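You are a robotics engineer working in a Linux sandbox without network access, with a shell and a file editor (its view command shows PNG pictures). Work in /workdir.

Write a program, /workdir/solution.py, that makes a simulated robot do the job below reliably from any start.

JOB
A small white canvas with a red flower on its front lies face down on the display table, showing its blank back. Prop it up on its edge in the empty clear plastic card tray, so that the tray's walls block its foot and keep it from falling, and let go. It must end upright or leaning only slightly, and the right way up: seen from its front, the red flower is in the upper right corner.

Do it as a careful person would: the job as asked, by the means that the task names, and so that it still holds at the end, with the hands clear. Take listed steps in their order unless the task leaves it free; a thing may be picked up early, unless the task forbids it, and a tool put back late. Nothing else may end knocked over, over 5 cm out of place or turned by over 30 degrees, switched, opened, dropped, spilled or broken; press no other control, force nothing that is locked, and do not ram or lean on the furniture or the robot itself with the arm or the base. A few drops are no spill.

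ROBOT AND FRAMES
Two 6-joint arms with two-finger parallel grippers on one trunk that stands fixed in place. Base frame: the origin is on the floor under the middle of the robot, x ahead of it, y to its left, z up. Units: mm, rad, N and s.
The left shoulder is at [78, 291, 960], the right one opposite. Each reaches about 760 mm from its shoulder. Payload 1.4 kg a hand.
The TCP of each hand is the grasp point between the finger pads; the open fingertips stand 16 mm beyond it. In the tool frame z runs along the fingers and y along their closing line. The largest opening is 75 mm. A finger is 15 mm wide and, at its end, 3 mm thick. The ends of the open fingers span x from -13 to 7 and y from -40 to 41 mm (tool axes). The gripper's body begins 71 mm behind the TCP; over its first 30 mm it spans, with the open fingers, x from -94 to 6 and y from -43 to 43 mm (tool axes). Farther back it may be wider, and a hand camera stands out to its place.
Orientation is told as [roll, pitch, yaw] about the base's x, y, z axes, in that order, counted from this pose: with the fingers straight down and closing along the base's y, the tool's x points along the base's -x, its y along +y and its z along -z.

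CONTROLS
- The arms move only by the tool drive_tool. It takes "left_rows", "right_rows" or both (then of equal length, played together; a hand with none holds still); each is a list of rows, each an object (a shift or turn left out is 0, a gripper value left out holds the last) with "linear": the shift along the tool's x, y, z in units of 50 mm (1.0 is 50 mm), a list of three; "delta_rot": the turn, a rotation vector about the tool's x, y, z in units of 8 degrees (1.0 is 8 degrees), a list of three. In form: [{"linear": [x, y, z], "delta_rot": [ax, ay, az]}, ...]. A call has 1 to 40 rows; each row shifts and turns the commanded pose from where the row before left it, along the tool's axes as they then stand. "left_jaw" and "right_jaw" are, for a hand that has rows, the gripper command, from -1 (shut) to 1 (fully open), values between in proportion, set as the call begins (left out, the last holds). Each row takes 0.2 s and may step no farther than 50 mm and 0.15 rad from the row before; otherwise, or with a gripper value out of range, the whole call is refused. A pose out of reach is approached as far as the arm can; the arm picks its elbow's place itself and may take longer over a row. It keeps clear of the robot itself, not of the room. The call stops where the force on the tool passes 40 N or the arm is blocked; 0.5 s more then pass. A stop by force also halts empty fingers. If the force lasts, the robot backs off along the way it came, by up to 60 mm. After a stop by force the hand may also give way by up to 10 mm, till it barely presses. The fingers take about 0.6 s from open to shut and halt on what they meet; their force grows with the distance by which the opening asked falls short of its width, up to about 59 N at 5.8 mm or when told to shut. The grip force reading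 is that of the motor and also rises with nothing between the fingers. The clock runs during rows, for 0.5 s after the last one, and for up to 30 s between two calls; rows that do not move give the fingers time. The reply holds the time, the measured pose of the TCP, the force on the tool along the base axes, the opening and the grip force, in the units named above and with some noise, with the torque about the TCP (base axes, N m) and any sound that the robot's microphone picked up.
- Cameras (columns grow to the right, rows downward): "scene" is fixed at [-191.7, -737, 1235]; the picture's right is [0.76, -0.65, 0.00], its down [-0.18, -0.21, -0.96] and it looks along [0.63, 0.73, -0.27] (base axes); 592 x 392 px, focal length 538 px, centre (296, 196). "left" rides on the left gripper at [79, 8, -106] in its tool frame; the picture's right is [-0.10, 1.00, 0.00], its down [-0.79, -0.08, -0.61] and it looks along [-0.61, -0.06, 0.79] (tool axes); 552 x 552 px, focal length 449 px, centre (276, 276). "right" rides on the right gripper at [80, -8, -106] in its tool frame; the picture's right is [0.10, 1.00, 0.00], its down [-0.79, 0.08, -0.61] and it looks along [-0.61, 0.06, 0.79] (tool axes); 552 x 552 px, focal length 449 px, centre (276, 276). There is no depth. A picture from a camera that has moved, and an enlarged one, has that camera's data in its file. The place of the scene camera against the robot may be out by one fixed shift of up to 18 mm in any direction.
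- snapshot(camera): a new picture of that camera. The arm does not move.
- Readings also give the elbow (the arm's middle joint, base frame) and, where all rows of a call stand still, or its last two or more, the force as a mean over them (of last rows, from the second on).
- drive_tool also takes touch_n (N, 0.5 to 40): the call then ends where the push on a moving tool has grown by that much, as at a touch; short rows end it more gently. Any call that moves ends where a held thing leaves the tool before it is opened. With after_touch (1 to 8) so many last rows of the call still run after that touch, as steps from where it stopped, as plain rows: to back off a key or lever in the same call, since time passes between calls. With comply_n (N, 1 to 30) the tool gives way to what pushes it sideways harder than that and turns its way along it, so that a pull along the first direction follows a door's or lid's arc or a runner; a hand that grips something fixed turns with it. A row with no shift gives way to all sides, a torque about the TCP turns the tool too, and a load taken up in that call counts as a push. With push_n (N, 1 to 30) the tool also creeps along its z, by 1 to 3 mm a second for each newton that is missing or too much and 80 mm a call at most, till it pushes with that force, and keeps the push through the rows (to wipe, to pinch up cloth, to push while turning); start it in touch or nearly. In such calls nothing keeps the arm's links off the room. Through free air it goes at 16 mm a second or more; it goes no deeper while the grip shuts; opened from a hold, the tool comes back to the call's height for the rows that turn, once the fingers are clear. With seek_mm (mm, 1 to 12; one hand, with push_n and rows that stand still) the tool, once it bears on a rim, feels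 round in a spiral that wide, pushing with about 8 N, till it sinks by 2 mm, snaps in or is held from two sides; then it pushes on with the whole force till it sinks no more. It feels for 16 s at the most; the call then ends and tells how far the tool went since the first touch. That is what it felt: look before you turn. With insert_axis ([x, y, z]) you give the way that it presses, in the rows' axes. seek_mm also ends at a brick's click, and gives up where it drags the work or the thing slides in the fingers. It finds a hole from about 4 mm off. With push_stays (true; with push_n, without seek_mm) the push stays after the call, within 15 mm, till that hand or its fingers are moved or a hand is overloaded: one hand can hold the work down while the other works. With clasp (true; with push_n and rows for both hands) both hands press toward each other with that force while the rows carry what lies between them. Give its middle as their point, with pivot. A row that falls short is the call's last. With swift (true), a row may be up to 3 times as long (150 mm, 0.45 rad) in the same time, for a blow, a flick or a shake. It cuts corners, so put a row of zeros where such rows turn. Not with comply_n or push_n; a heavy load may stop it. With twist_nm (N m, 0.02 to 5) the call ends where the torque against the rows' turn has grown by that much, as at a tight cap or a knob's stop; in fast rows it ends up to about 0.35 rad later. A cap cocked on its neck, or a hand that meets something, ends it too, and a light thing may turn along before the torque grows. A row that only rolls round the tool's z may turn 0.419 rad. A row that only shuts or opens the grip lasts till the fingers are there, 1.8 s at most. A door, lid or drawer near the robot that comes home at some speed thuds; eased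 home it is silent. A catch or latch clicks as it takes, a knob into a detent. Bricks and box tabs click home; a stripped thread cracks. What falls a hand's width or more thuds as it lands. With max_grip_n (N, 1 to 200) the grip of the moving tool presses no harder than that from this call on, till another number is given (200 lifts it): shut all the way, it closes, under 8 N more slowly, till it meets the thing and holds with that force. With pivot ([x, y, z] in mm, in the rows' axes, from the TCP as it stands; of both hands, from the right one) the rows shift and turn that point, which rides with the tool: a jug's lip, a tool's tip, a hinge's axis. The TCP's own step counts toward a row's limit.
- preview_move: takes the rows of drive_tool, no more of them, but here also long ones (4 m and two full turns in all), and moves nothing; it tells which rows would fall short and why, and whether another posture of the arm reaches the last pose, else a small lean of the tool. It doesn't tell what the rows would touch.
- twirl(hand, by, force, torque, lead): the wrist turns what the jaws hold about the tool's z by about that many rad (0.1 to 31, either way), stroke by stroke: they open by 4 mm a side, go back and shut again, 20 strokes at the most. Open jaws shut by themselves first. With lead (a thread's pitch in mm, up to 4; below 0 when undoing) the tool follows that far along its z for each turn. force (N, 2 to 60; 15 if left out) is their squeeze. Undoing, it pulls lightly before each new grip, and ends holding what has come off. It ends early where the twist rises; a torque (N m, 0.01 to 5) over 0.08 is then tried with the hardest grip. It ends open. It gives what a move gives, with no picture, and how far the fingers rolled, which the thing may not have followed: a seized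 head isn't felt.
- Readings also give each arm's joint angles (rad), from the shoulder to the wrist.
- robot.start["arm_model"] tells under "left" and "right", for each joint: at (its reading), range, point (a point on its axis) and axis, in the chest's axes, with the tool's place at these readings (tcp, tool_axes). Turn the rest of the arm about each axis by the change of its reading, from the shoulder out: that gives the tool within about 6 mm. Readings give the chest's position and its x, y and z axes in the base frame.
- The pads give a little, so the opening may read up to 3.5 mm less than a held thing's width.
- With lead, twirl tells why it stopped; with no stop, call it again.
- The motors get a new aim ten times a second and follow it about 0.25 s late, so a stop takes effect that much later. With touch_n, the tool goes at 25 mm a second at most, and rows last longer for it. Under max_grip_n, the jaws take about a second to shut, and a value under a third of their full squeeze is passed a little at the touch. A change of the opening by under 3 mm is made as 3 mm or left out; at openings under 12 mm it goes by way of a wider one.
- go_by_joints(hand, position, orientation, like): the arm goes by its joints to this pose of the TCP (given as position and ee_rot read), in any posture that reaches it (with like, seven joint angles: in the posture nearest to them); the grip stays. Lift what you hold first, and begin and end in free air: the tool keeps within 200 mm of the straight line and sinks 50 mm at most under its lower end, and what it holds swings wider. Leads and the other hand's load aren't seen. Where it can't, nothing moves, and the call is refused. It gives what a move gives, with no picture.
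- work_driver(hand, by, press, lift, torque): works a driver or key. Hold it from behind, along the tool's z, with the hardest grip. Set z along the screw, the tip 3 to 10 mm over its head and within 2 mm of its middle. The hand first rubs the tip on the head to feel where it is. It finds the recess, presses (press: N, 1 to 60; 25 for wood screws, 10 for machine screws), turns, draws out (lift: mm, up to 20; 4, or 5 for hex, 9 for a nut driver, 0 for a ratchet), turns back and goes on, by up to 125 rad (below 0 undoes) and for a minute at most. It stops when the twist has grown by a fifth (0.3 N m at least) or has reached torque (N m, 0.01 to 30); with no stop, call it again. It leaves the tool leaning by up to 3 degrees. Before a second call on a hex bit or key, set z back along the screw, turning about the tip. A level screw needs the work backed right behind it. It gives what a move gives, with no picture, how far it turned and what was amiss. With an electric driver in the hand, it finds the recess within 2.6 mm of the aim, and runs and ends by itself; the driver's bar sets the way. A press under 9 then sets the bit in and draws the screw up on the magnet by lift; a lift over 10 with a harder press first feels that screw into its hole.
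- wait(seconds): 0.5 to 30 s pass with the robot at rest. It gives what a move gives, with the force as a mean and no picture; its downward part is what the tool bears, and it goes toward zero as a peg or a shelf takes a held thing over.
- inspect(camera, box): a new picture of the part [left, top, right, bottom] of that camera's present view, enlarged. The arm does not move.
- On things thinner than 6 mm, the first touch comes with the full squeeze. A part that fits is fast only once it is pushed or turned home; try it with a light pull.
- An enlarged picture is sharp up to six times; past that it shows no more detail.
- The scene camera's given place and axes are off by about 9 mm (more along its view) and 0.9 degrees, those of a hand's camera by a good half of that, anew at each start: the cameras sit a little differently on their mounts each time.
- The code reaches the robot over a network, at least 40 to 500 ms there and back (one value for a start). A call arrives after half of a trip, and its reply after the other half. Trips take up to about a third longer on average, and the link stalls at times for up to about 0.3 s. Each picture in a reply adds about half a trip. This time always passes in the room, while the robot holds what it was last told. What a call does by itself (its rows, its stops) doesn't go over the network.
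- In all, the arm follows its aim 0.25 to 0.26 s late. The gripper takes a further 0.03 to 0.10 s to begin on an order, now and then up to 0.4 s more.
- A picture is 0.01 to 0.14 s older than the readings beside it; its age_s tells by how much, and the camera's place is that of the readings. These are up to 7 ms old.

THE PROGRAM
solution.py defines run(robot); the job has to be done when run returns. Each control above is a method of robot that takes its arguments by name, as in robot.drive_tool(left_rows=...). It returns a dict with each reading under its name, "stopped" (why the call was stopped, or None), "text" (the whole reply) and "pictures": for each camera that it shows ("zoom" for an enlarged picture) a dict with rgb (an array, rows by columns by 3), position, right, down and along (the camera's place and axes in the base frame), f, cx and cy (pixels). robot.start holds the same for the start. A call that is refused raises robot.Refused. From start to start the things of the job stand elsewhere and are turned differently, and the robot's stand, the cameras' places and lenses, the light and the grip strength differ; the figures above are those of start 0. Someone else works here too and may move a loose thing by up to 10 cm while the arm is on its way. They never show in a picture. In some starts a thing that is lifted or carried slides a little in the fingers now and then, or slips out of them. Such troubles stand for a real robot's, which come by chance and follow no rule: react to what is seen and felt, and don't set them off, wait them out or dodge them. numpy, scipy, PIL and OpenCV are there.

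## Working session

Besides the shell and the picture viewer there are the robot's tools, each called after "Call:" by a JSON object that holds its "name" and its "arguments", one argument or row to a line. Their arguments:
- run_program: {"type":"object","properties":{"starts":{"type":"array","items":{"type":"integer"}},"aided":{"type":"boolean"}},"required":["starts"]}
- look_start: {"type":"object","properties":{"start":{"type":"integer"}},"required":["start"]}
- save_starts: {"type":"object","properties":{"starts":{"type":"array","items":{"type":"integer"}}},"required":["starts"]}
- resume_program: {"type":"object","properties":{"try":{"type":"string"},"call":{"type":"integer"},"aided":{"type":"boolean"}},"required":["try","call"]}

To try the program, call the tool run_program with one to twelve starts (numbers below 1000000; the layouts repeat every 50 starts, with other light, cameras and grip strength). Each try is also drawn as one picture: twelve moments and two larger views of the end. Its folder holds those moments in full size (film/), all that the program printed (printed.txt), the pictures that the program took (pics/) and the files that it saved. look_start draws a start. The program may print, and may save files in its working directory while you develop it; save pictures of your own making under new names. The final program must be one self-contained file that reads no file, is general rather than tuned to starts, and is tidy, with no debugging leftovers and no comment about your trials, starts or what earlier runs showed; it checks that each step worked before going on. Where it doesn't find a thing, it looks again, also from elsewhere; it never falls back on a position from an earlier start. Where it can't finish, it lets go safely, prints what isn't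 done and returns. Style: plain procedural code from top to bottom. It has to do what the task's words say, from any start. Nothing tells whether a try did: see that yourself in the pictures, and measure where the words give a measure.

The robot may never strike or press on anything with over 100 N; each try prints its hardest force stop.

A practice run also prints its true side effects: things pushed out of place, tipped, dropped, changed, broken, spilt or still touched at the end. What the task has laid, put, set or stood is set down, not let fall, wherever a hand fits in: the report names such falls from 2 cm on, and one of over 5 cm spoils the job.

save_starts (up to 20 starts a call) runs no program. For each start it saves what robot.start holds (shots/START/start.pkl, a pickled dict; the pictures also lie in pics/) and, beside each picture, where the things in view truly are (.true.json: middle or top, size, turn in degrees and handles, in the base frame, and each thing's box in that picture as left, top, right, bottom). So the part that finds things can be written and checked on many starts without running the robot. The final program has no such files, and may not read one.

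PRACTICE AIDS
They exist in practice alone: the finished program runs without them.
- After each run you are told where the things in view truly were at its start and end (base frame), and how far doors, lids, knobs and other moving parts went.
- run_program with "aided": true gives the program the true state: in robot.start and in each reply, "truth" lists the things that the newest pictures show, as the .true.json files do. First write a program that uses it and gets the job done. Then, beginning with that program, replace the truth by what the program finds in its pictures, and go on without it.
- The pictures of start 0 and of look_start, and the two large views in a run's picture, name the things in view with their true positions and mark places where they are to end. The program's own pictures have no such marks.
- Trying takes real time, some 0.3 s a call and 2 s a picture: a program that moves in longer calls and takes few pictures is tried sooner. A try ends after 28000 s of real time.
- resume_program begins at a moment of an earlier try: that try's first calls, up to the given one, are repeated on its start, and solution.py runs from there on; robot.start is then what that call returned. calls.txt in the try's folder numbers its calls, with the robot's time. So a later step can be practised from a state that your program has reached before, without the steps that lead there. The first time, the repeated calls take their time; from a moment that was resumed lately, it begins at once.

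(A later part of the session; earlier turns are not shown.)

View /workdir/pics/m_scene.png

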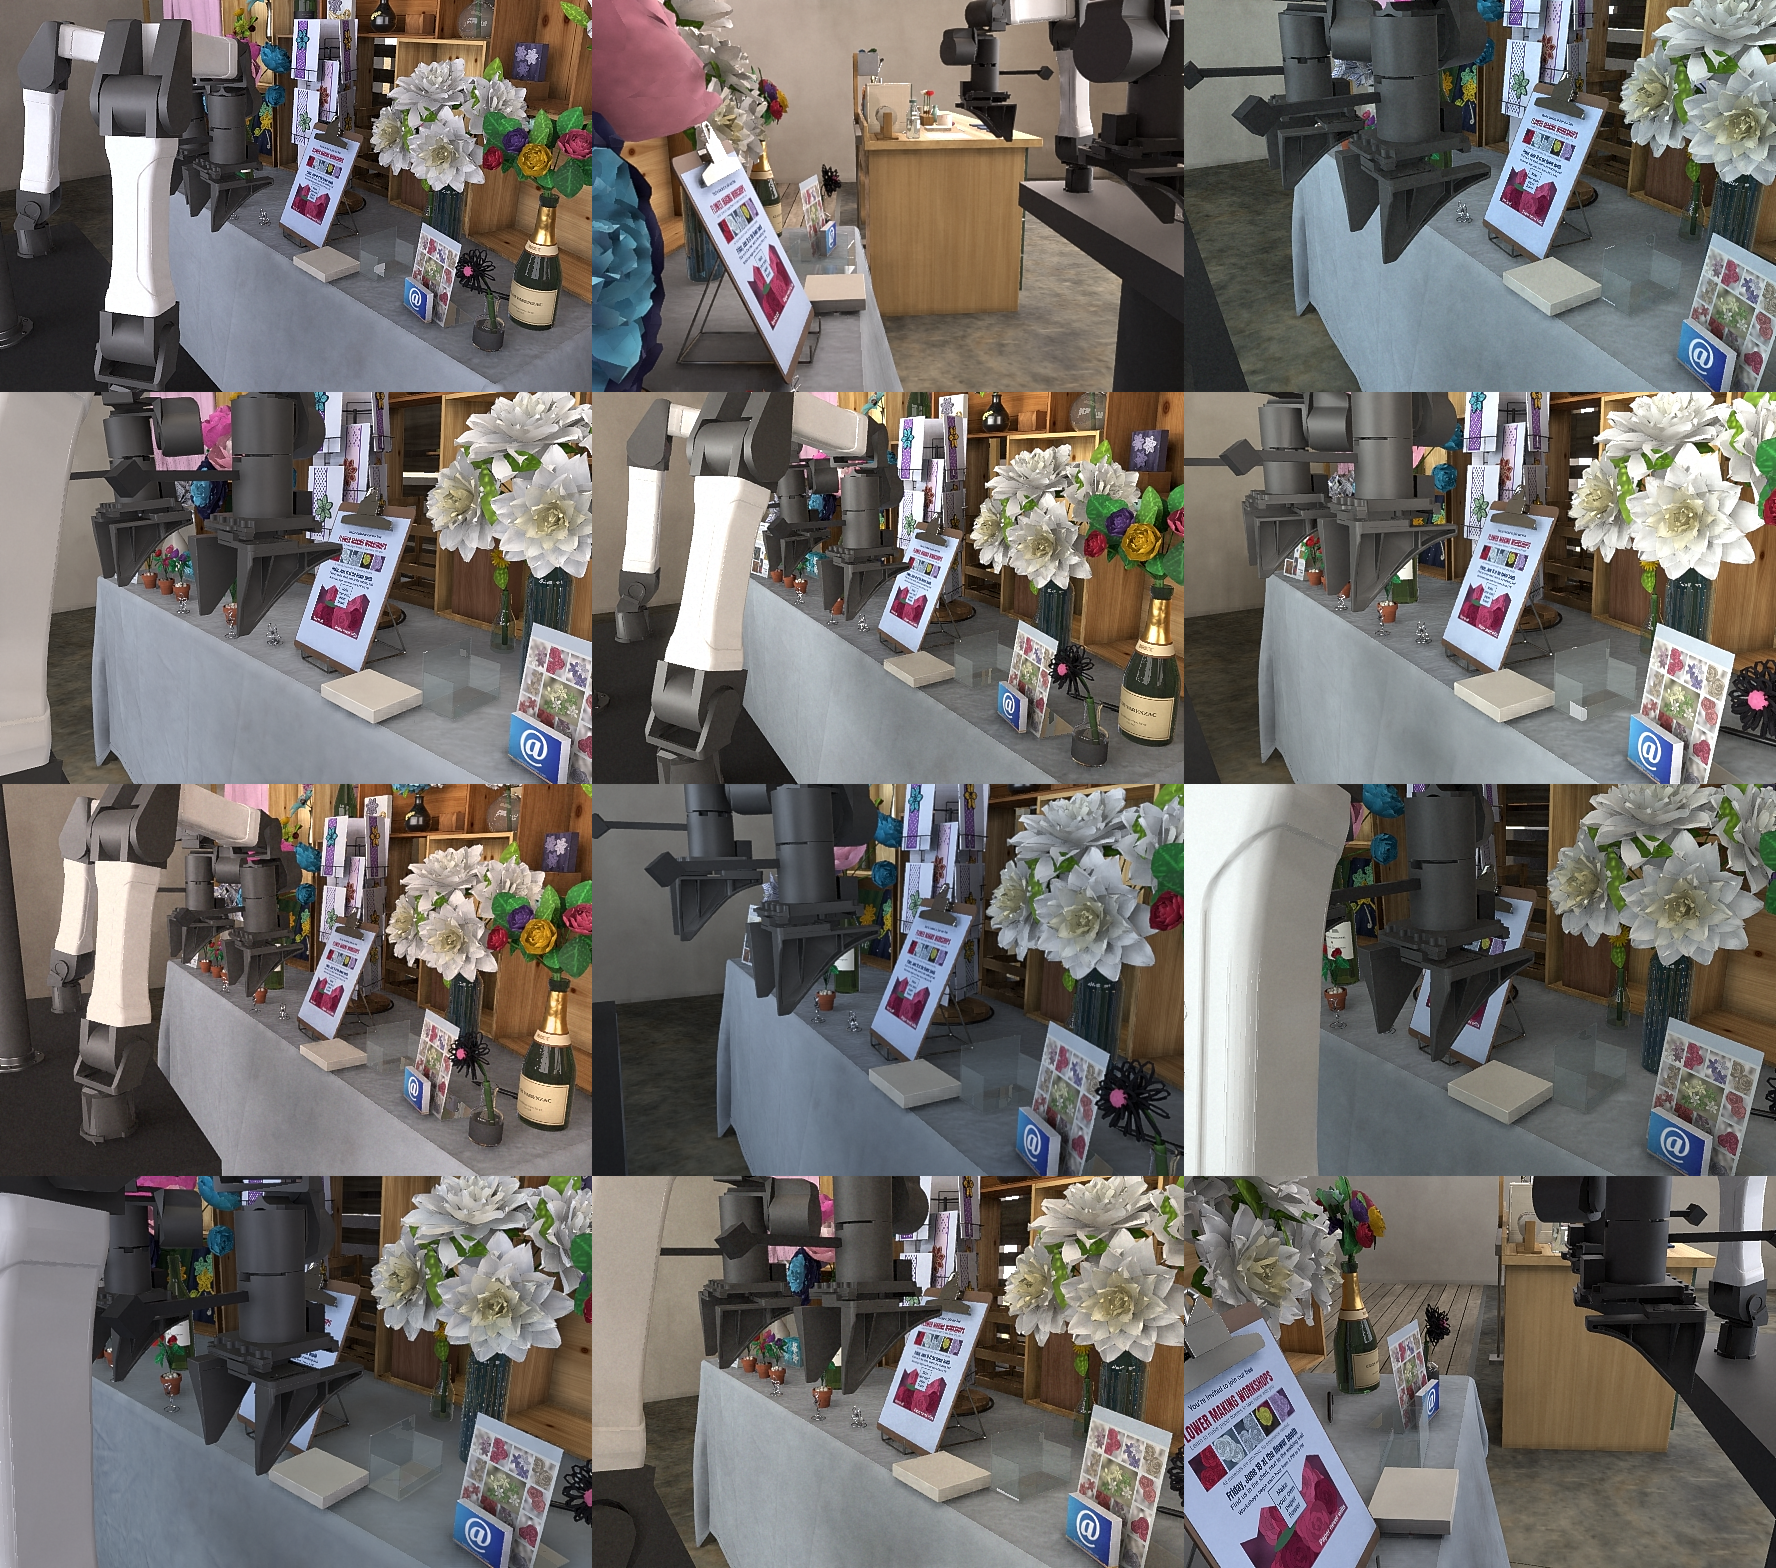

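View /workdir/pics/m_right.png

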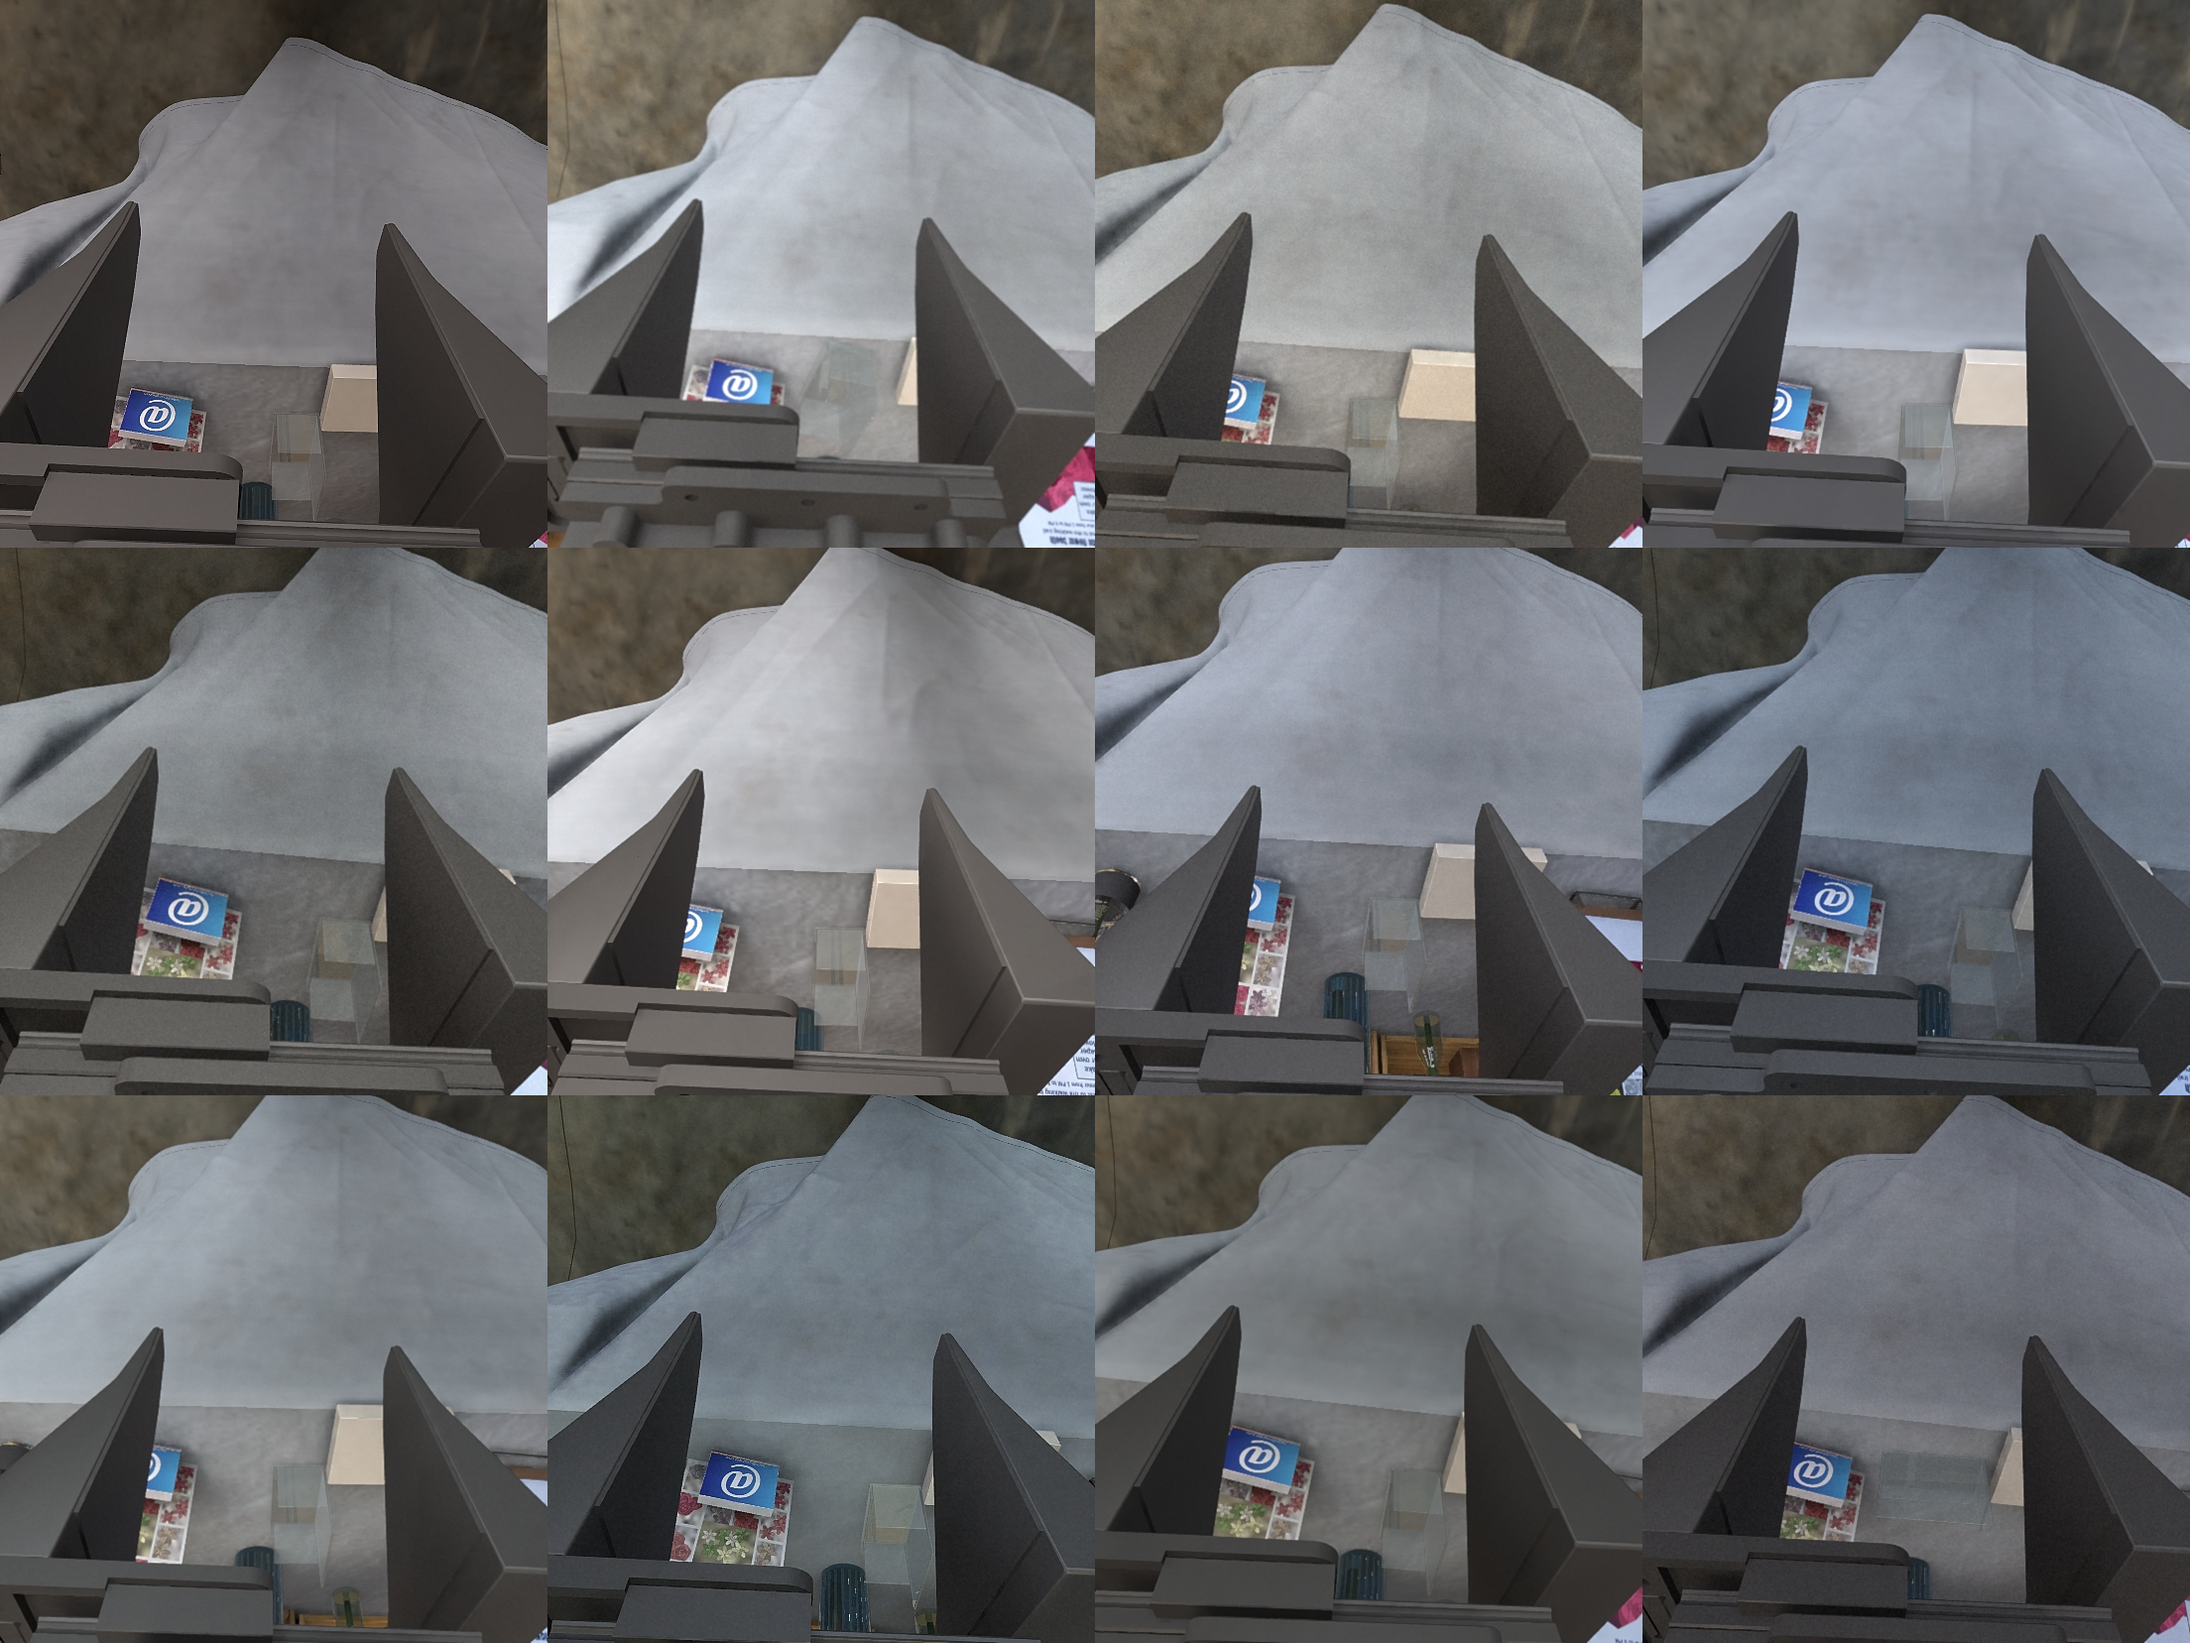

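```bash
mkdir -p /workdir/dev && cd /workdir/dev && cat > kin.py <<'E'
import numpy as np, pickle
from scipy.spatial.transform import Rotation as Rot
R0=np.diag([-1.,1,-1])
def rv(v): return Rot.from_rotvec(v).as_matrix()
def logR(R): return Rot.from_matrix(R).as_rotvec()
def rpy2R(r): return Rot.from_euler('xyz',r).as_matrix()@R0
def R2rpy(R): return Rot.from_matrix(R@R0).as_euler('xyz')
ST=pickle.load(open('/workdir/shots/0/start.pkl','rb'))
AM=ST['arm_model']
IDX=[0,1,3,4,5,6]
def fk(h,q,AM=AM,full=False):
    m=AM[h]; R=np.eye(3); t=np.array([0,0,960.]); ax=[];pt=[]
    for k,i in enumerate(IDX):
        a=np.array(m['axis'][i]); a=a/np.linalg.norm(a); p=np.array(m['point'][i])
        ax.append(R@a); pt.append(R@p+t)
        Q=rv(a*(q[k]-m['at'][i])); t=t+R@(p-Q@p); R=R@Q
    P=R@np.array(m['tcp'])+t; RR=R@np.array(m['tool_axes']).T
    return (P,RR,np.array(ax),np.array(pt)) if full else (P,RR)
def ik(h,P,R,q0=None,AM=AM):
    m=AM[h]; lo,hi=np.array(m['range'])[IDX].T
    q=np.array(m['at'])[IDX] if q0 is None else np.array(q0)
    for it in range(100):
        p,r,ax,pt=fk(h,q,AM,True)
        e=np.r_[(P-p)/200,logR(R@r.T)]
        if np.linalg.norm(e)<1e-4: break
        J=np.vstack([np.cross(ax,p-pt).T/200,ax.T])
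        d=np.linalg.solve(J.T@J+1e-3*np.eye(6),J.T@e)
        d*=min(1,0.3/np.abs(d).max())
        q=np.clip(q+d,lo,hi)
    return q,np.linalg.norm(P-p),np.degrees(np.linalg.norm(logR(R@r.T)))
if __name__=='__main__':
    np.set_printoptions(precision=2,suppress=True)
    for h in ['left','right']:
        print(fk(h,np.array([0,0,1.57,0,1.57,0]),full=True))
        for P in [(560,80,760),(640,80,760),(700,80,760),(700,-20,760),(600,-100,850),(700,-10,850),(700,-110,850),(700,-110,940),(700,-10,940)]:
            s=''
            for pit in [0,15,30,45,60,75,90]:
                q,ep,er=ik(h,np.array(P,float),rpy2R([0,-np.radians(pit),0]))
                s+=f' {pit}:{ep:.0f}/{er:.0f}'
            print(h,P,s)
E
python3 kin.py; python3 -c "import cv2,scipy,numpy,sys;print(cv2.__version__,scipy.__version__,numpy.__version__,sys.version)"; pip list 2>/dev/null | head -50
```

```text
(array([ 565.19,  299.9 , 1240.28]), array([[ 0.,  0.,  1.],
       [-0.,  1., -0.],
       [-1.,  0.,  0.]]), array([[ 0.,  0., -1.],
       [ 0.,  1.,  0.],
       [ 0.,  1.,  0.],
       [ 0.,  1., -0.],
       [-0.,  0.,  1.],
       [-1.,  0., -0.]]), array([[  60.  ,  300.  ,  919.1 ],
       [  80.04,  299.96,  960.  ],
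       [  80.02,  300.01, 1224.03],
       [ 324.94,  299.99, 1284.13],
       [ 398.89,  300.03, 1323.7 ],
       [ 434.14,  299.98, 1284.26]]))
left (560, 80, 760)  0:45/2 15:0/0 30:0/0 45:0/0 60:0/0 75:0/0 90:10/3
left (640, 80, 760)  0:104/6 15:57/3 30:8/0 45:0/0 60:0/0 75:0/0 90:0/0
left (700, 80, 760)  0:150/8 15:101/5 30:55/3 45:10/0 60:0/0 75:0/0 90:0/0
left (700, -20, 760)  0:180/10 15:134/7 30:89/5 45:49/2 60:12/0 75:0/0 90:0/0
left (600, -100, 850)  0:138/11 15:96/9 30:56/6 45:28/1 60:0/0 75:0/0 90:0/0
left (700, -10, 850)  0:175/12 15:129/10 30:85/7 45:43/4 60:8/0 75:0/0 90:0/0
left (700, -110, 850)  0:215/14 15:172/11 30:129/9 45:90/6 60:59/3 75:33/1 90:20/1
left (700, -110, 940)  0:242/13 15:199/10 30:155/8 45:111/6 60:71/3 75:34/2 90:18/1
left (700, -10, 940)  0:206/11 15:160/8 30:112/6 45:66/3 60:22/1 75:0/0 90:0/0
(array([ 565.36, -299.94, 1240.43]), array([[ 0., -0.,  1.],
       [ 0.,  1.,  0.],
       [-1.,  0.,  0.]]), array([[ 0.,  0.,  1.],
       [ 0.,  1.,  0.],
       [ 0.,  1., -0.],
       [ 0.,  1., -0.],
       [ 0., -0., -1.],
       [ 1.,  0.,  0.]]), array([[  60.  , -300.  ,  919.1 ],
       [  80.03, -299.98,  960.  ],
       [  80.  , -299.98, 1224.  ],
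       [ 324.93, -300.02, 1284.24],
       [ 398.94, -300.03, 1323.81],
       [ 434.24, -299.99, 1284.38]]))
right (560, 80, 760)  0:107/6 15:65/3 30:23/2 45:0/0 60:0/0 75:0/0 90:0/0
right (640, 80, 760)  0:161/9 15:117/6 30:76/4 45:33/2 60:0/0 75:0/0 90:0/0
right (700, 80, 760)  0:203/11 15:159/8 30:116/6 45:78/3 60:44/1 75:24/1 90:22/1
right (700, -20, 760)  0:168/9 15:120/7 30:75/4 45:30/1 60:0/0 75:0/0 90:0/0
right (600, -100, 850)  0:69/7 15:33/2 30:0/0 45:0/0 60:0/0 75:0/0 90:0/0
right (700, -10, 850)  0:138/20 15:92/18 30:71/8 45:42/2 60:0/0 75:0/0 90:0/0
right (700, -110, 850)  0:155/8 15:105/6 30:55/3 45:6/0 60:0/0 75:0/0 90:0/0
right (700, -110, 940)  0:144/17 15:103/13 30:62/8 45:22/3 60:0/0 75:0/0 90:0/0
right (700, -10, 940)  0:165/20 15:125/15 30:87/11 45:49/6 60:15/1 75:0/0 90:0/0
4.12.0 1.16.1 2.3.5 3.13.15 (main, Aug  5 2026, 12:25:43) [GCC 15.3.0]
```

```bash
cd /workdir/dev && cat > base.py <<'E'
import numpy as np, pickle, cv2
from scipy.spatial.transform import Rotation as Rot
np.set_printoptions(precision=2,suppress=True,linewidth=200)
R0=np.diag([-1.,1,-1])
def rv(v): return Rot.from_rotvec(v).as_matrix()
def logR(R): return Rot.from_matrix(R).as_rotvec()
def rpy2R(r): return Rot.from_euler('xyz',r).as_matrix()@R0
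def R2rpy(R): return Rot.from_matrix(R@R0).as_euler('xyz')
def unit(v): v=np.asarray(v,float); return v/np.linalg.norm(v)
S={}
LOG=[]
def begin(robot):
    S['robot']=robot; S['r']=dict(robot.start)
    for h in ('left','right'): S[h]=pose(h)
    LOG.append(('start',robot.start))
def pose(h):
    r=S['r']; return np.array(r[h+'_position'],float),rpy2R(r[h+'_ee_rot'])
def note(tag,r):
    S['r'].update(r); LOG.append((tag,r)); return r
def rows_to(P0,R0_,P1,R1,step=30,ang=0.12,nmin=1):
    w=logR(R0_.T@R1); n=int(max(nmin,np.ceil(np.linalg.norm(P1-P0)/step),np.ceil(np.linalg.norm(w)/ang)))
    rows=[]
    for i in range(n):
        Ri=R0_@rv(w*i/n)
        rows.append({'linear':(Ri.T@(P1-P0)/n/50).tolist(),'delta_rot':(w/n/np.radians(8)).tolist()})
    return rows
def move(h,P,R,jaw=None,step=30,ang=0.12,still=2,frm='cmd',**kw):
    P=np.array(P,float)
    P0,R0_=S[h] if frm=='cmd' else pose(h)
    rows=rows_to(P0,R0_,P,R,step,ang)+[{}]*still
    a={h+'_rows':rows}
    if jaw is not None: a[h+'_jaw']=jaw
    r=note('move',S['robot'].drive_tool(**a,**kw))
    S[h]=(P,R)
    p,Rm=pose(h)
    print('move',h,P,'err',p-P,'rot',np.degrees(logR(Rm@R.T)),'F',r[h+'_wrist_force'],'w',r[h+'_width'],'stop',r['stopped'],'t',r['time'],list(r.get('pictures',{})))
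    return r
def snap(c): return note('snap',S['robot'].snapshot(camera=c))['pictures'][c]
def zoom(c,box): return note('zoom',S['robot'].inspect(camera=c,box=[int(b) for b in box]))['pictures']['zoom']
def proj(pic,X):
    d=np.asarray(X,float)-pic['position']; z=d@pic['along']
    return np.stack([pic['cx']+pic['f']*(d@pic['right'])/z,pic['cy']+pic['f']*(d@pic['down'])/z],-1)
def save():
    pickle.dump(LOG,open('log.pkl','wb'))
def truth(name):
    for tag,r in LOG[::-1]:
        T=r.get('truth')
        if T:
            if isinstance(T,dict): T=T['things']
            for t in T:
                if t['name']==name: return t
def look_pose(h,target,dist,az,el,up=12):
    # camera at distance dist from target; az: heading of view, el: degrees below level; target 'up' degrees above the picture's middle
    az=np.radians(az);el=np.radians(el)
    v=np.array([np.cos(az)*np.cos(el),np.sin(az)*np.cos(el),-np.sin(el)])
    C=np.array(target)-dist*v
    pit=np.pi/2-el-np.radians(37.6-up)
    R=rpy2R([0,-pit,az])
    return C-R@np.array([80,8 if h=='left' else -8,-106.]),R
E
cat > e1.py <<'E'
def run(robot):
    begin(robot)
    print(robot.start['truth'] if 'truth' in robot.start else None)
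    T=np.array(truth('right card tray')['top'])+[0,0,40]
    for az,el,d in [(20,45,330),(45,35,280),(0,20,280)]:
        P,R=look_pose('right',T,d,az,el)
        r=move('right',P,R)
        print(r['text'])
        p=r['pictures'].get('right') or snap('right')
        u=proj(p,T); w=95*449/d
        zoom('right',[max(0,u[0]-w),max(0,u[1]-w),u[0]+w,u[1]+w])
    P,R=look_pose('left',T,330,-50,35)
    move('right',[330,-250,980],rpy2R([0,0,0]))
    r=move('left',P,R)
    p=r['pictures'].get('left') or snap('left')
    u=proj(p,T); w=130
    z=zoom('left',[max(0,u[0]-w),max(0,u[1]-w),u[0]+w,u[1]+w])
    print(z['rgb'].shape,{k:v for k,v in z.items() if k!='rgb'})
    save()
E
cat base.py e1.py > ../solution.py
```

```text
(no output)
```

Call:
{"name": "run_program", "arguments": {
  "starts": [0],
  "aided": true
}}

```text
start 0: the program ran to its end; ended at 18 s after 13 calls; force stops 0; side effects: none; picture: runs/005_start0/film.png
truly, at the start (base frame, mm): red flower canvas middle [592.0, 81.0, 752.0], turned 180.0 degrees; right card tray top [629.0, -49.0, 742.0], turned 13.0 degrees; contact card bundle middle [612.0, -189.0, 773.0], turned -104.0 degrees; black loop flower middle [614.0, -313.0, 836.0], turned -89.0 degrees; right acrylic card tray middle [629.0, -49.0, 785.0], turned 13.0 degrees; picture sign middle [664.0, -202.0, 826.0], turned -104.0 degrees; business card stand middle [612.0, -189.0, 760.0], turned -104.0 degrees; workshop flyer pad middle [693.0, 253.0, 887.0], turned -95.0 degrees; clipboard middle [696.0, 252.0, 889.0], turned -95.0 degrees; small clear bottle middle [634.0, -338.0, 789.0], turned -90.0 degrees
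truly, at the end (base frame, mm): red flower canvas middle [592.0, 81.0, 752.0], turned 180.0 degrees; right card tray top [629.0, -49.0, 742.0], turned 13.0 degrees; right acrylic card tray middle [629.0, -49.0, 785.0], turned 13.0 degrees; workshop flyer pad middle [693.0, 253.0, 887.0], turned -95.0 degrees; clipboard middle [696.0, 252.0, 889.0], turned -95.0 degrees; wire easel middle [709.0, 251.0, 834.0], turned -95.0 degrees; clipboard clip middle [738.0, 249.0, 1015.0], turned to -1.1 degrees (shut -3.0, open 25.0); black loop flower middle [614.0, -313.0, 836.0], turned -89.0 degrees; contact card bundle middle [612.0, -189.0, 773.0], turned -104.0 degrees; picture sign middle [664.0, -202.0, 826.0], turned -104.0 degrees; business card stand middle [612.0, -189.0, 760.0], turned -104.0 degrees; white dahlia bouquet middle [838.0, -36.0, 988.0], turned -90.0 degrees; ribbed blue vase middle [850.0, -56.0, 863.0], turned -90.0 degrees; small clear bottle middle [634.0, -338.0, 789.0], turned -90.0 degrees; yellow daisy sprig middle [948.0, 106.0, 897.0], turned -89.0 degrees; black pen middle [802.0, -225.0, 745.0], turned -72.0 degrees
truly, parts that move: clipboard clip turns from -3 (shut) to 25 (open) degrees: -1.1 at the start, -1.1 to -1.1 on the way, -1.1 at the end
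est position: [0.0, -0.0, 960.0]
chest axes: [[1.0, 0.0, 0.0], [0.0, 1.0, 0.0], [0.0, 0.0, 1.0]]
move right [ 547.24 -119.45  889.53] err [ 0.56  0.65 -1.63] rot [-0.36  0.22 -0.25] F [-0.1, 0.2, -1.1] w 74.9 stop None t 5.5 []
time: 5.5
left_position: [293.8, 155.6, 986.7]
left_ee_rot: [-0.009, 0.002, -0.002]
left_wrist_force: [0.0, 1.1, 0.3]
left_mean force: [-0.09, -0.27, 0.42]
left_wrist_torque: [0.01, 0.01, 0.01]
left_width: 74.9
left_gripper_force: 0.1
left_joint angles: [0.475, 0.154, 0.0, 1.634, 1.353, 1.56, 0.473]
left_elbow: [113.9, 271.9, 1221.0]
right_position: [547.8, -118.8, 887.9]
right_ee_rot: [-0.002, -0.506, 0.782]
right_wrist_force: [-0.1, 0.2, -1.1]
right_mean force: [3.39, 1.69, 0.45]
right_wrist_torque: [-0.05, 0.02, -0.01]
right_width: 74.9
right_gripper_force: 0.0
right_joint angles: [0.321, 0.745, 0.0, 1.197, 0.738, 1.354, -0.41]
right_elbow: [248.9, -237.0, 1154.1]
right joints allow a turn about the tool's z of: [2.443, -1.571]
chest position: [0.0, -0.0, 960.0]
chest axes: [[1.0, 0.0, 0.0], [0.0, 1.0, 0.0], [0.0, 0.0, 1.0]]
move right [497.21 -41.   858.  ] err [0.69 1.5  0.7 ] rot [0.37 0.11 0.48] F [2.1, 1.6, 0.7] w 74.9 stop None t 9.2 []
time: 9.2
left_position: [293.8, 155.6, 986.7]
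left_ee_rot: [-0.009, 0.002, -0.002]
left_wrist_force: [-0.9, 0.6, -0.8]
left_mean force: [0.14, 0.03, -0.17]
left_wrist_torque: [0.01, -0.02, 0.01]
left_width: 74.9
left_gripper_force: 0.0
left_joint angles: [0.475, 0.154, 0.0, 1.634, 1.353, 1.56, 0.473]
left_elbow: [113.9, 271.9, 1221.0]
right_position: [497.9, -39.5, 858.7]
right_ee_rot: [0.009, -0.773, 0.002]
right_wrist_force: [2.1, 1.6, 0.7]
right_mean force: [2.14, 1.26, 1.24]
right_wrist_torque: [-0.03, 0.07, 0.04]
right_width: 74.9
right_gripper_force: 0.0
right_joint angles: [0.632, 0.588, 0.0, 1.688, 0.194, 1.988, 0.48]
right_elbow: [194.0, -202.0, 1179.9]
right joints allow a turn about the tool's z of: [1.571, -2.618]
chest position: [0.0, -0.0, 960.0]
chest axes: [[1.0, 0.0, 0.0], [0.0, 1.0, 0.0], [0.0, 0.0, 1.0]]
move right [ 330. -250.  980.] err [-1.4 -1.  -4.1] rot [-0.28  0.63 -0.28] F [-0.1, -0.6, -2.0] w 74.9 stop None t 13.4 []
move left [527.36  59.68 918.2 ] err [-2.56  1.32  3.  ] rot [ 0.22 -0.07  0.09] F [-6.7, 2.1, -1.5] w 74.9 stop None t 16.5 []
(552, 552, 3) {'position': array([452.4, 158.7, 974.6]), 'right': array([0.82, 0.58, 0.05]), 'down': array([ 0.19, -0.35,  0.92]), 'along': array([ 0.55, -0.74, -0.39]), 'f': 954.0, 'cx': 233.5, 'cy': 484.1, 'age_s': 0.043}
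```

```bash
cd /workdir/runs/005_start0; ls -R . | head -60; cat calls.txt; head -c 1500 printed.txt; cat > /workdir/dev/mont.py <<'E'
import sys
from PIL import Image
out=sys.argv[1]; n=int(sys.argv[2]); fs=sys.argv[3:]
ims=[Image.open(f).convert('RGB') for f in fs]
w=max(i.size[0] for i in ims);h=max(i.size[1] for i in ims)
M=Image.new('RGB',(w*n,h*((len(ims)+n-1)//n)))
for i,im in enumerate(ims): M.paste(im,((i%n)*w,(i//n)*h))
M.save(out)
E
python3 /workdir/dev/mont.py /workdir/pics/a.png 4 $(ls pics/*.png | grep -v 000_)
```

```text
.:
calls.txt
film
film.png
log.pkl
pics
printed.txt
solution.py

./film:
00_0s.png
01_0s.png
02_6s.png
03_6s.png
04_6s.png
05_6s.png
06_13s.png
07_13s.png
08_13s.png
09_13s.png
10_18s.png
11_18s.png

./pics:
000_left.json
000_left.png
000_right.json
000_right.png
000_scene.json
000_scene.png
002_right.json
002_right.png
003_zoom.json
003_zoom.png
006_right.json
006_right.png
007_zoom.json
007_zoom.png
009_right.json
009_right.png
010_zoom.json
010_zoom.png
014_left.json
014_left.png
015_zoom.json
015_zoom.png
1 2.5 s drive_tool
2 2.8 s snapshot
3 3.3 s inspect
4 5.5 s drive_tool
5 5.9 s snapshot
6 6.4 s inspect
7 9.2 s drive_tool
8 9.5 s snapshot
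9 10.0 s inspect
10 13.4 s drive_tool
11 16.5 s drive_tool
12 16.9 s snapshot
13 17.4 s inspect
[{'name': 'red flower canvas', 'centre': [592.0, 81.0, 752.0], 'size': [108.0, 25.0, 122.0], 'yaw': 180.0, 'tilt': 90, 'foot_top_z': [740.0, 765.0]}, {'name': 'right card tray', 'top': [629.0, -49.0, 742.0], 'size': [110.0, 54.0], 'yaw': 13.0}, {'name': 'contact card bundle', 'centre': [612.0, -189.0, 773.0], 'size': [78.0, 14.0, 62.0], 'yaw': -104.0, 'tilt': 0, 'foot_top_z': [742.0, 804.0]}, {'name': 'black loop flower', 'centre': [614.0, -313.0, 836.0], 'size': [82.0, 64.0, 179.0], 'yaw': -89.0, 'tilt': 3, 'foot_top_z': [744.0, 927.0]}, {'name': 'right acrylic card tray', 'centre': [629.0, -49.0, 785.0], 'size': [120.0, 62.0, 90.0], 'yaw': 13.0, 'tilt': 0, 'foot_top_z': [740.0, 830.0]}, {'name': 'picture sign', 'centre': [664.0, -202.0, 826.0], 'size': [128.0, 77.0, 171.0], 'yaw': -104.0, 'tilt': 0, 'foot_top_z': [740.0, 911.0]}, {'name': 'business card stand', 'centre': [612.0, -189.0, 760.0], 'size': [90.0, 24.0, 40.0], 'yaw': -104.0, 'tilt': 0, 'foot_top_z': [740.0, 780.0]}, {'name': 'workshop flyer pad', 'centre': [693.0, 253.0, 887.0], 'size': [216.0, 1.0, 279.0], 'yaw': -95.0, 'tilt': 23, 'foot_top_z': [759.0, 1016.0]}, {'name': 'clipboard', 'centre': [696.0, 252.0, 889.0], 'size': [225.0, 3.0, 315.0], 'yaw': -95.0, 'tilt': 23, 'foot_top_z': [744.0, 1035.0]}, {'name': 'small clear bottle', 'centre': [634.0, -338.0, 789.0], 'size': [52.0, 52.0, 98.0], 'yaw': -90.0, 'tilt': 0, 'foot_top_z': [740.0, 838.0]}]
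move right [510.98 -83.44 941.94] err [-0.98  0.44  3.46] rot [
```

View /workdir/pics/a.png

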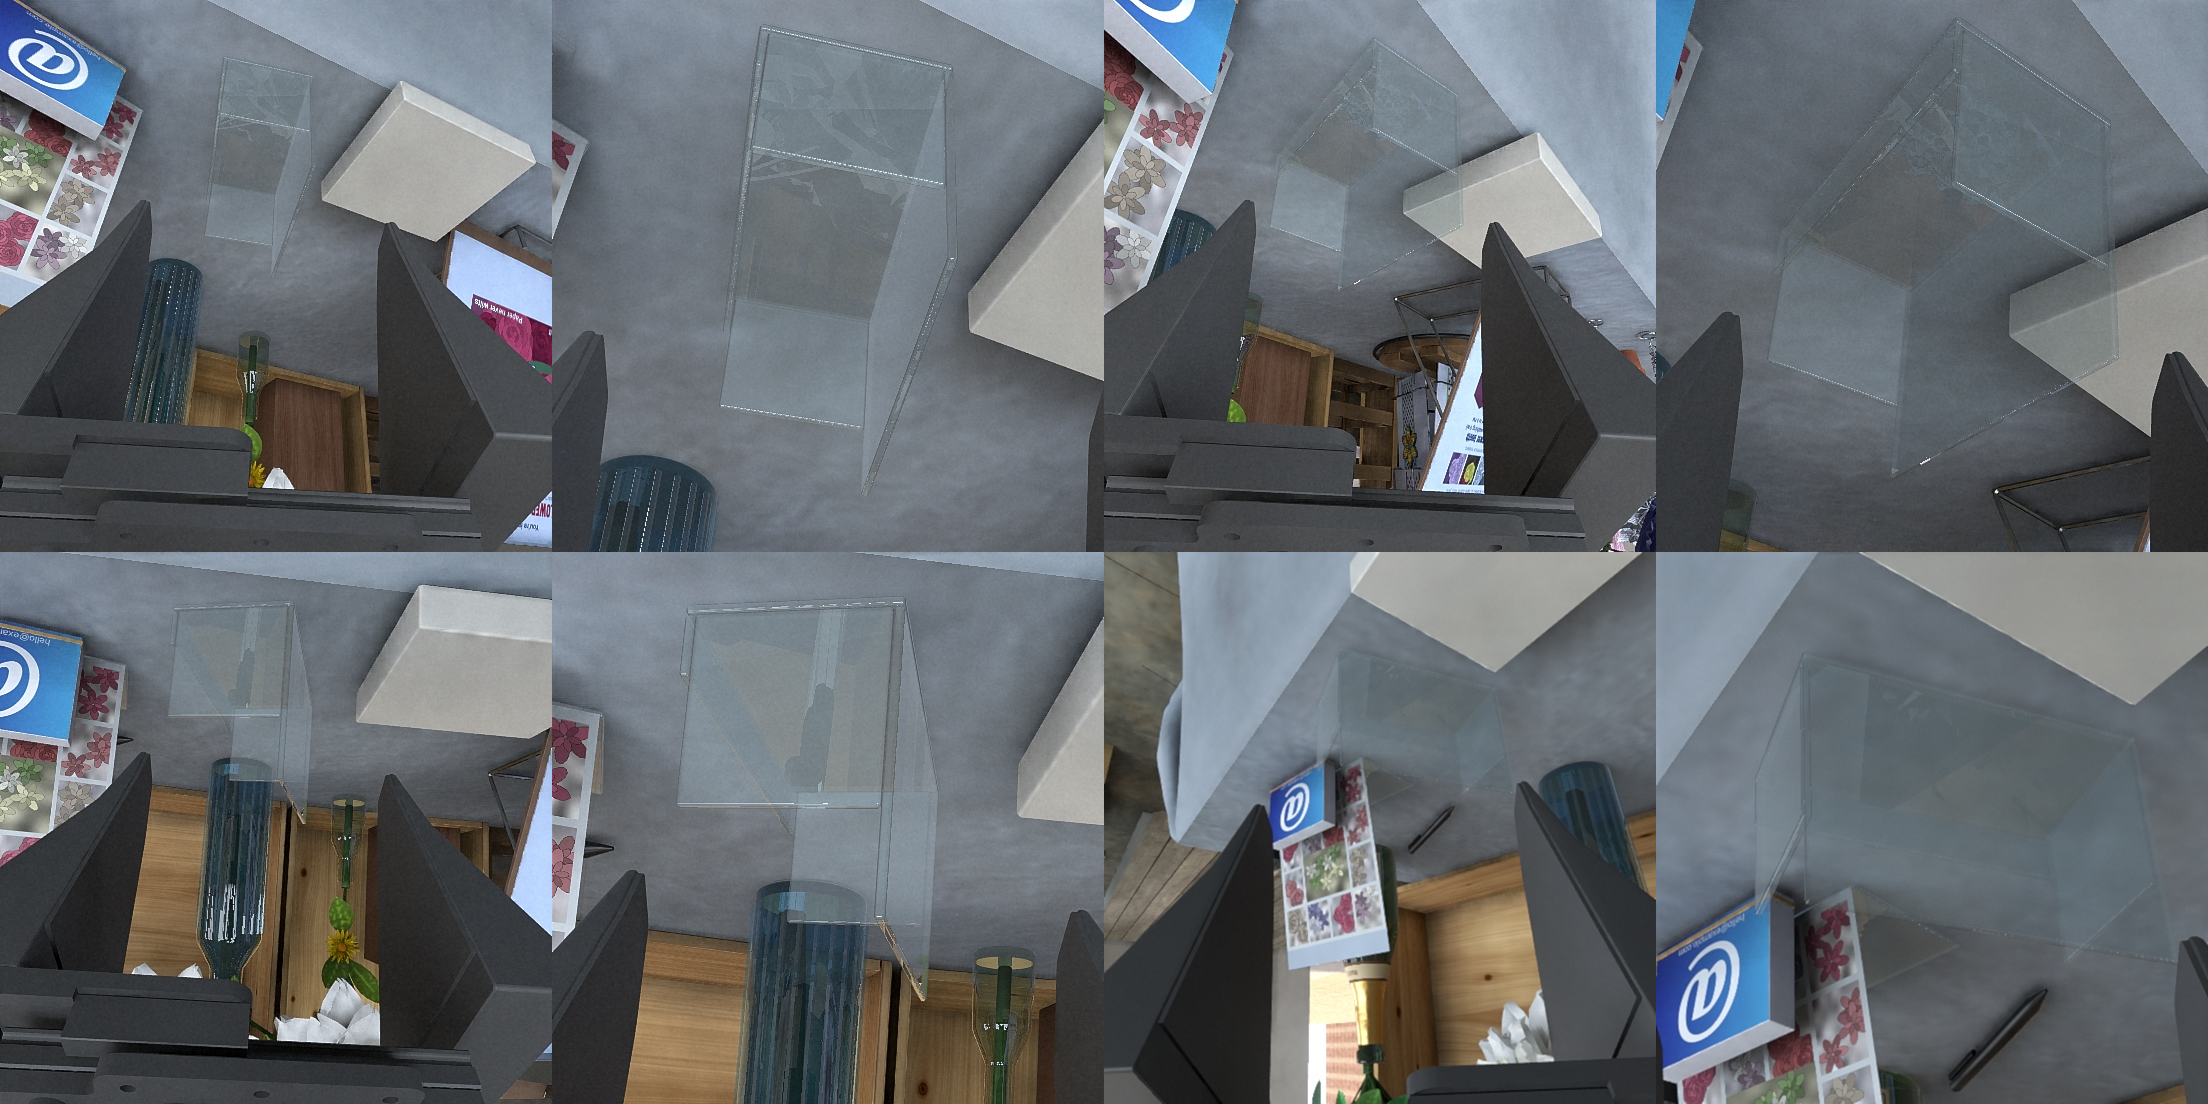

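```bash
cd /workdir/dev; cat > v1.py <<'E'
import pickle,numpy as np,cv2
L=pickle.load(open('/workdir/runs/005_start0/log.pkl','rb'))
Z=[r['pictures']['zoom'] for t,r in L if t=='zoom']
out=[]
for z in Z:
    g=cv2.cvtColor(z['rgb'],cv2.COLOR_RGB2BGR).astype(np.float32)
    g=cv2.resize(g,None,fx=1.8,fy=1.8,interpolation=cv2.INTER_CUBIC)
    e=(g-cv2.GaussianBlur(g,(0,0),25))*5+128
    out.append(np.clip(e,0,255).astype(np.uint8))
cv2.imwrite('/workdir/pics/a.png',np.vstack([np.hstack(out[:2]),np.hstack(out[2:])]))
E
python3 v1.py
```

```text
(no output)
```

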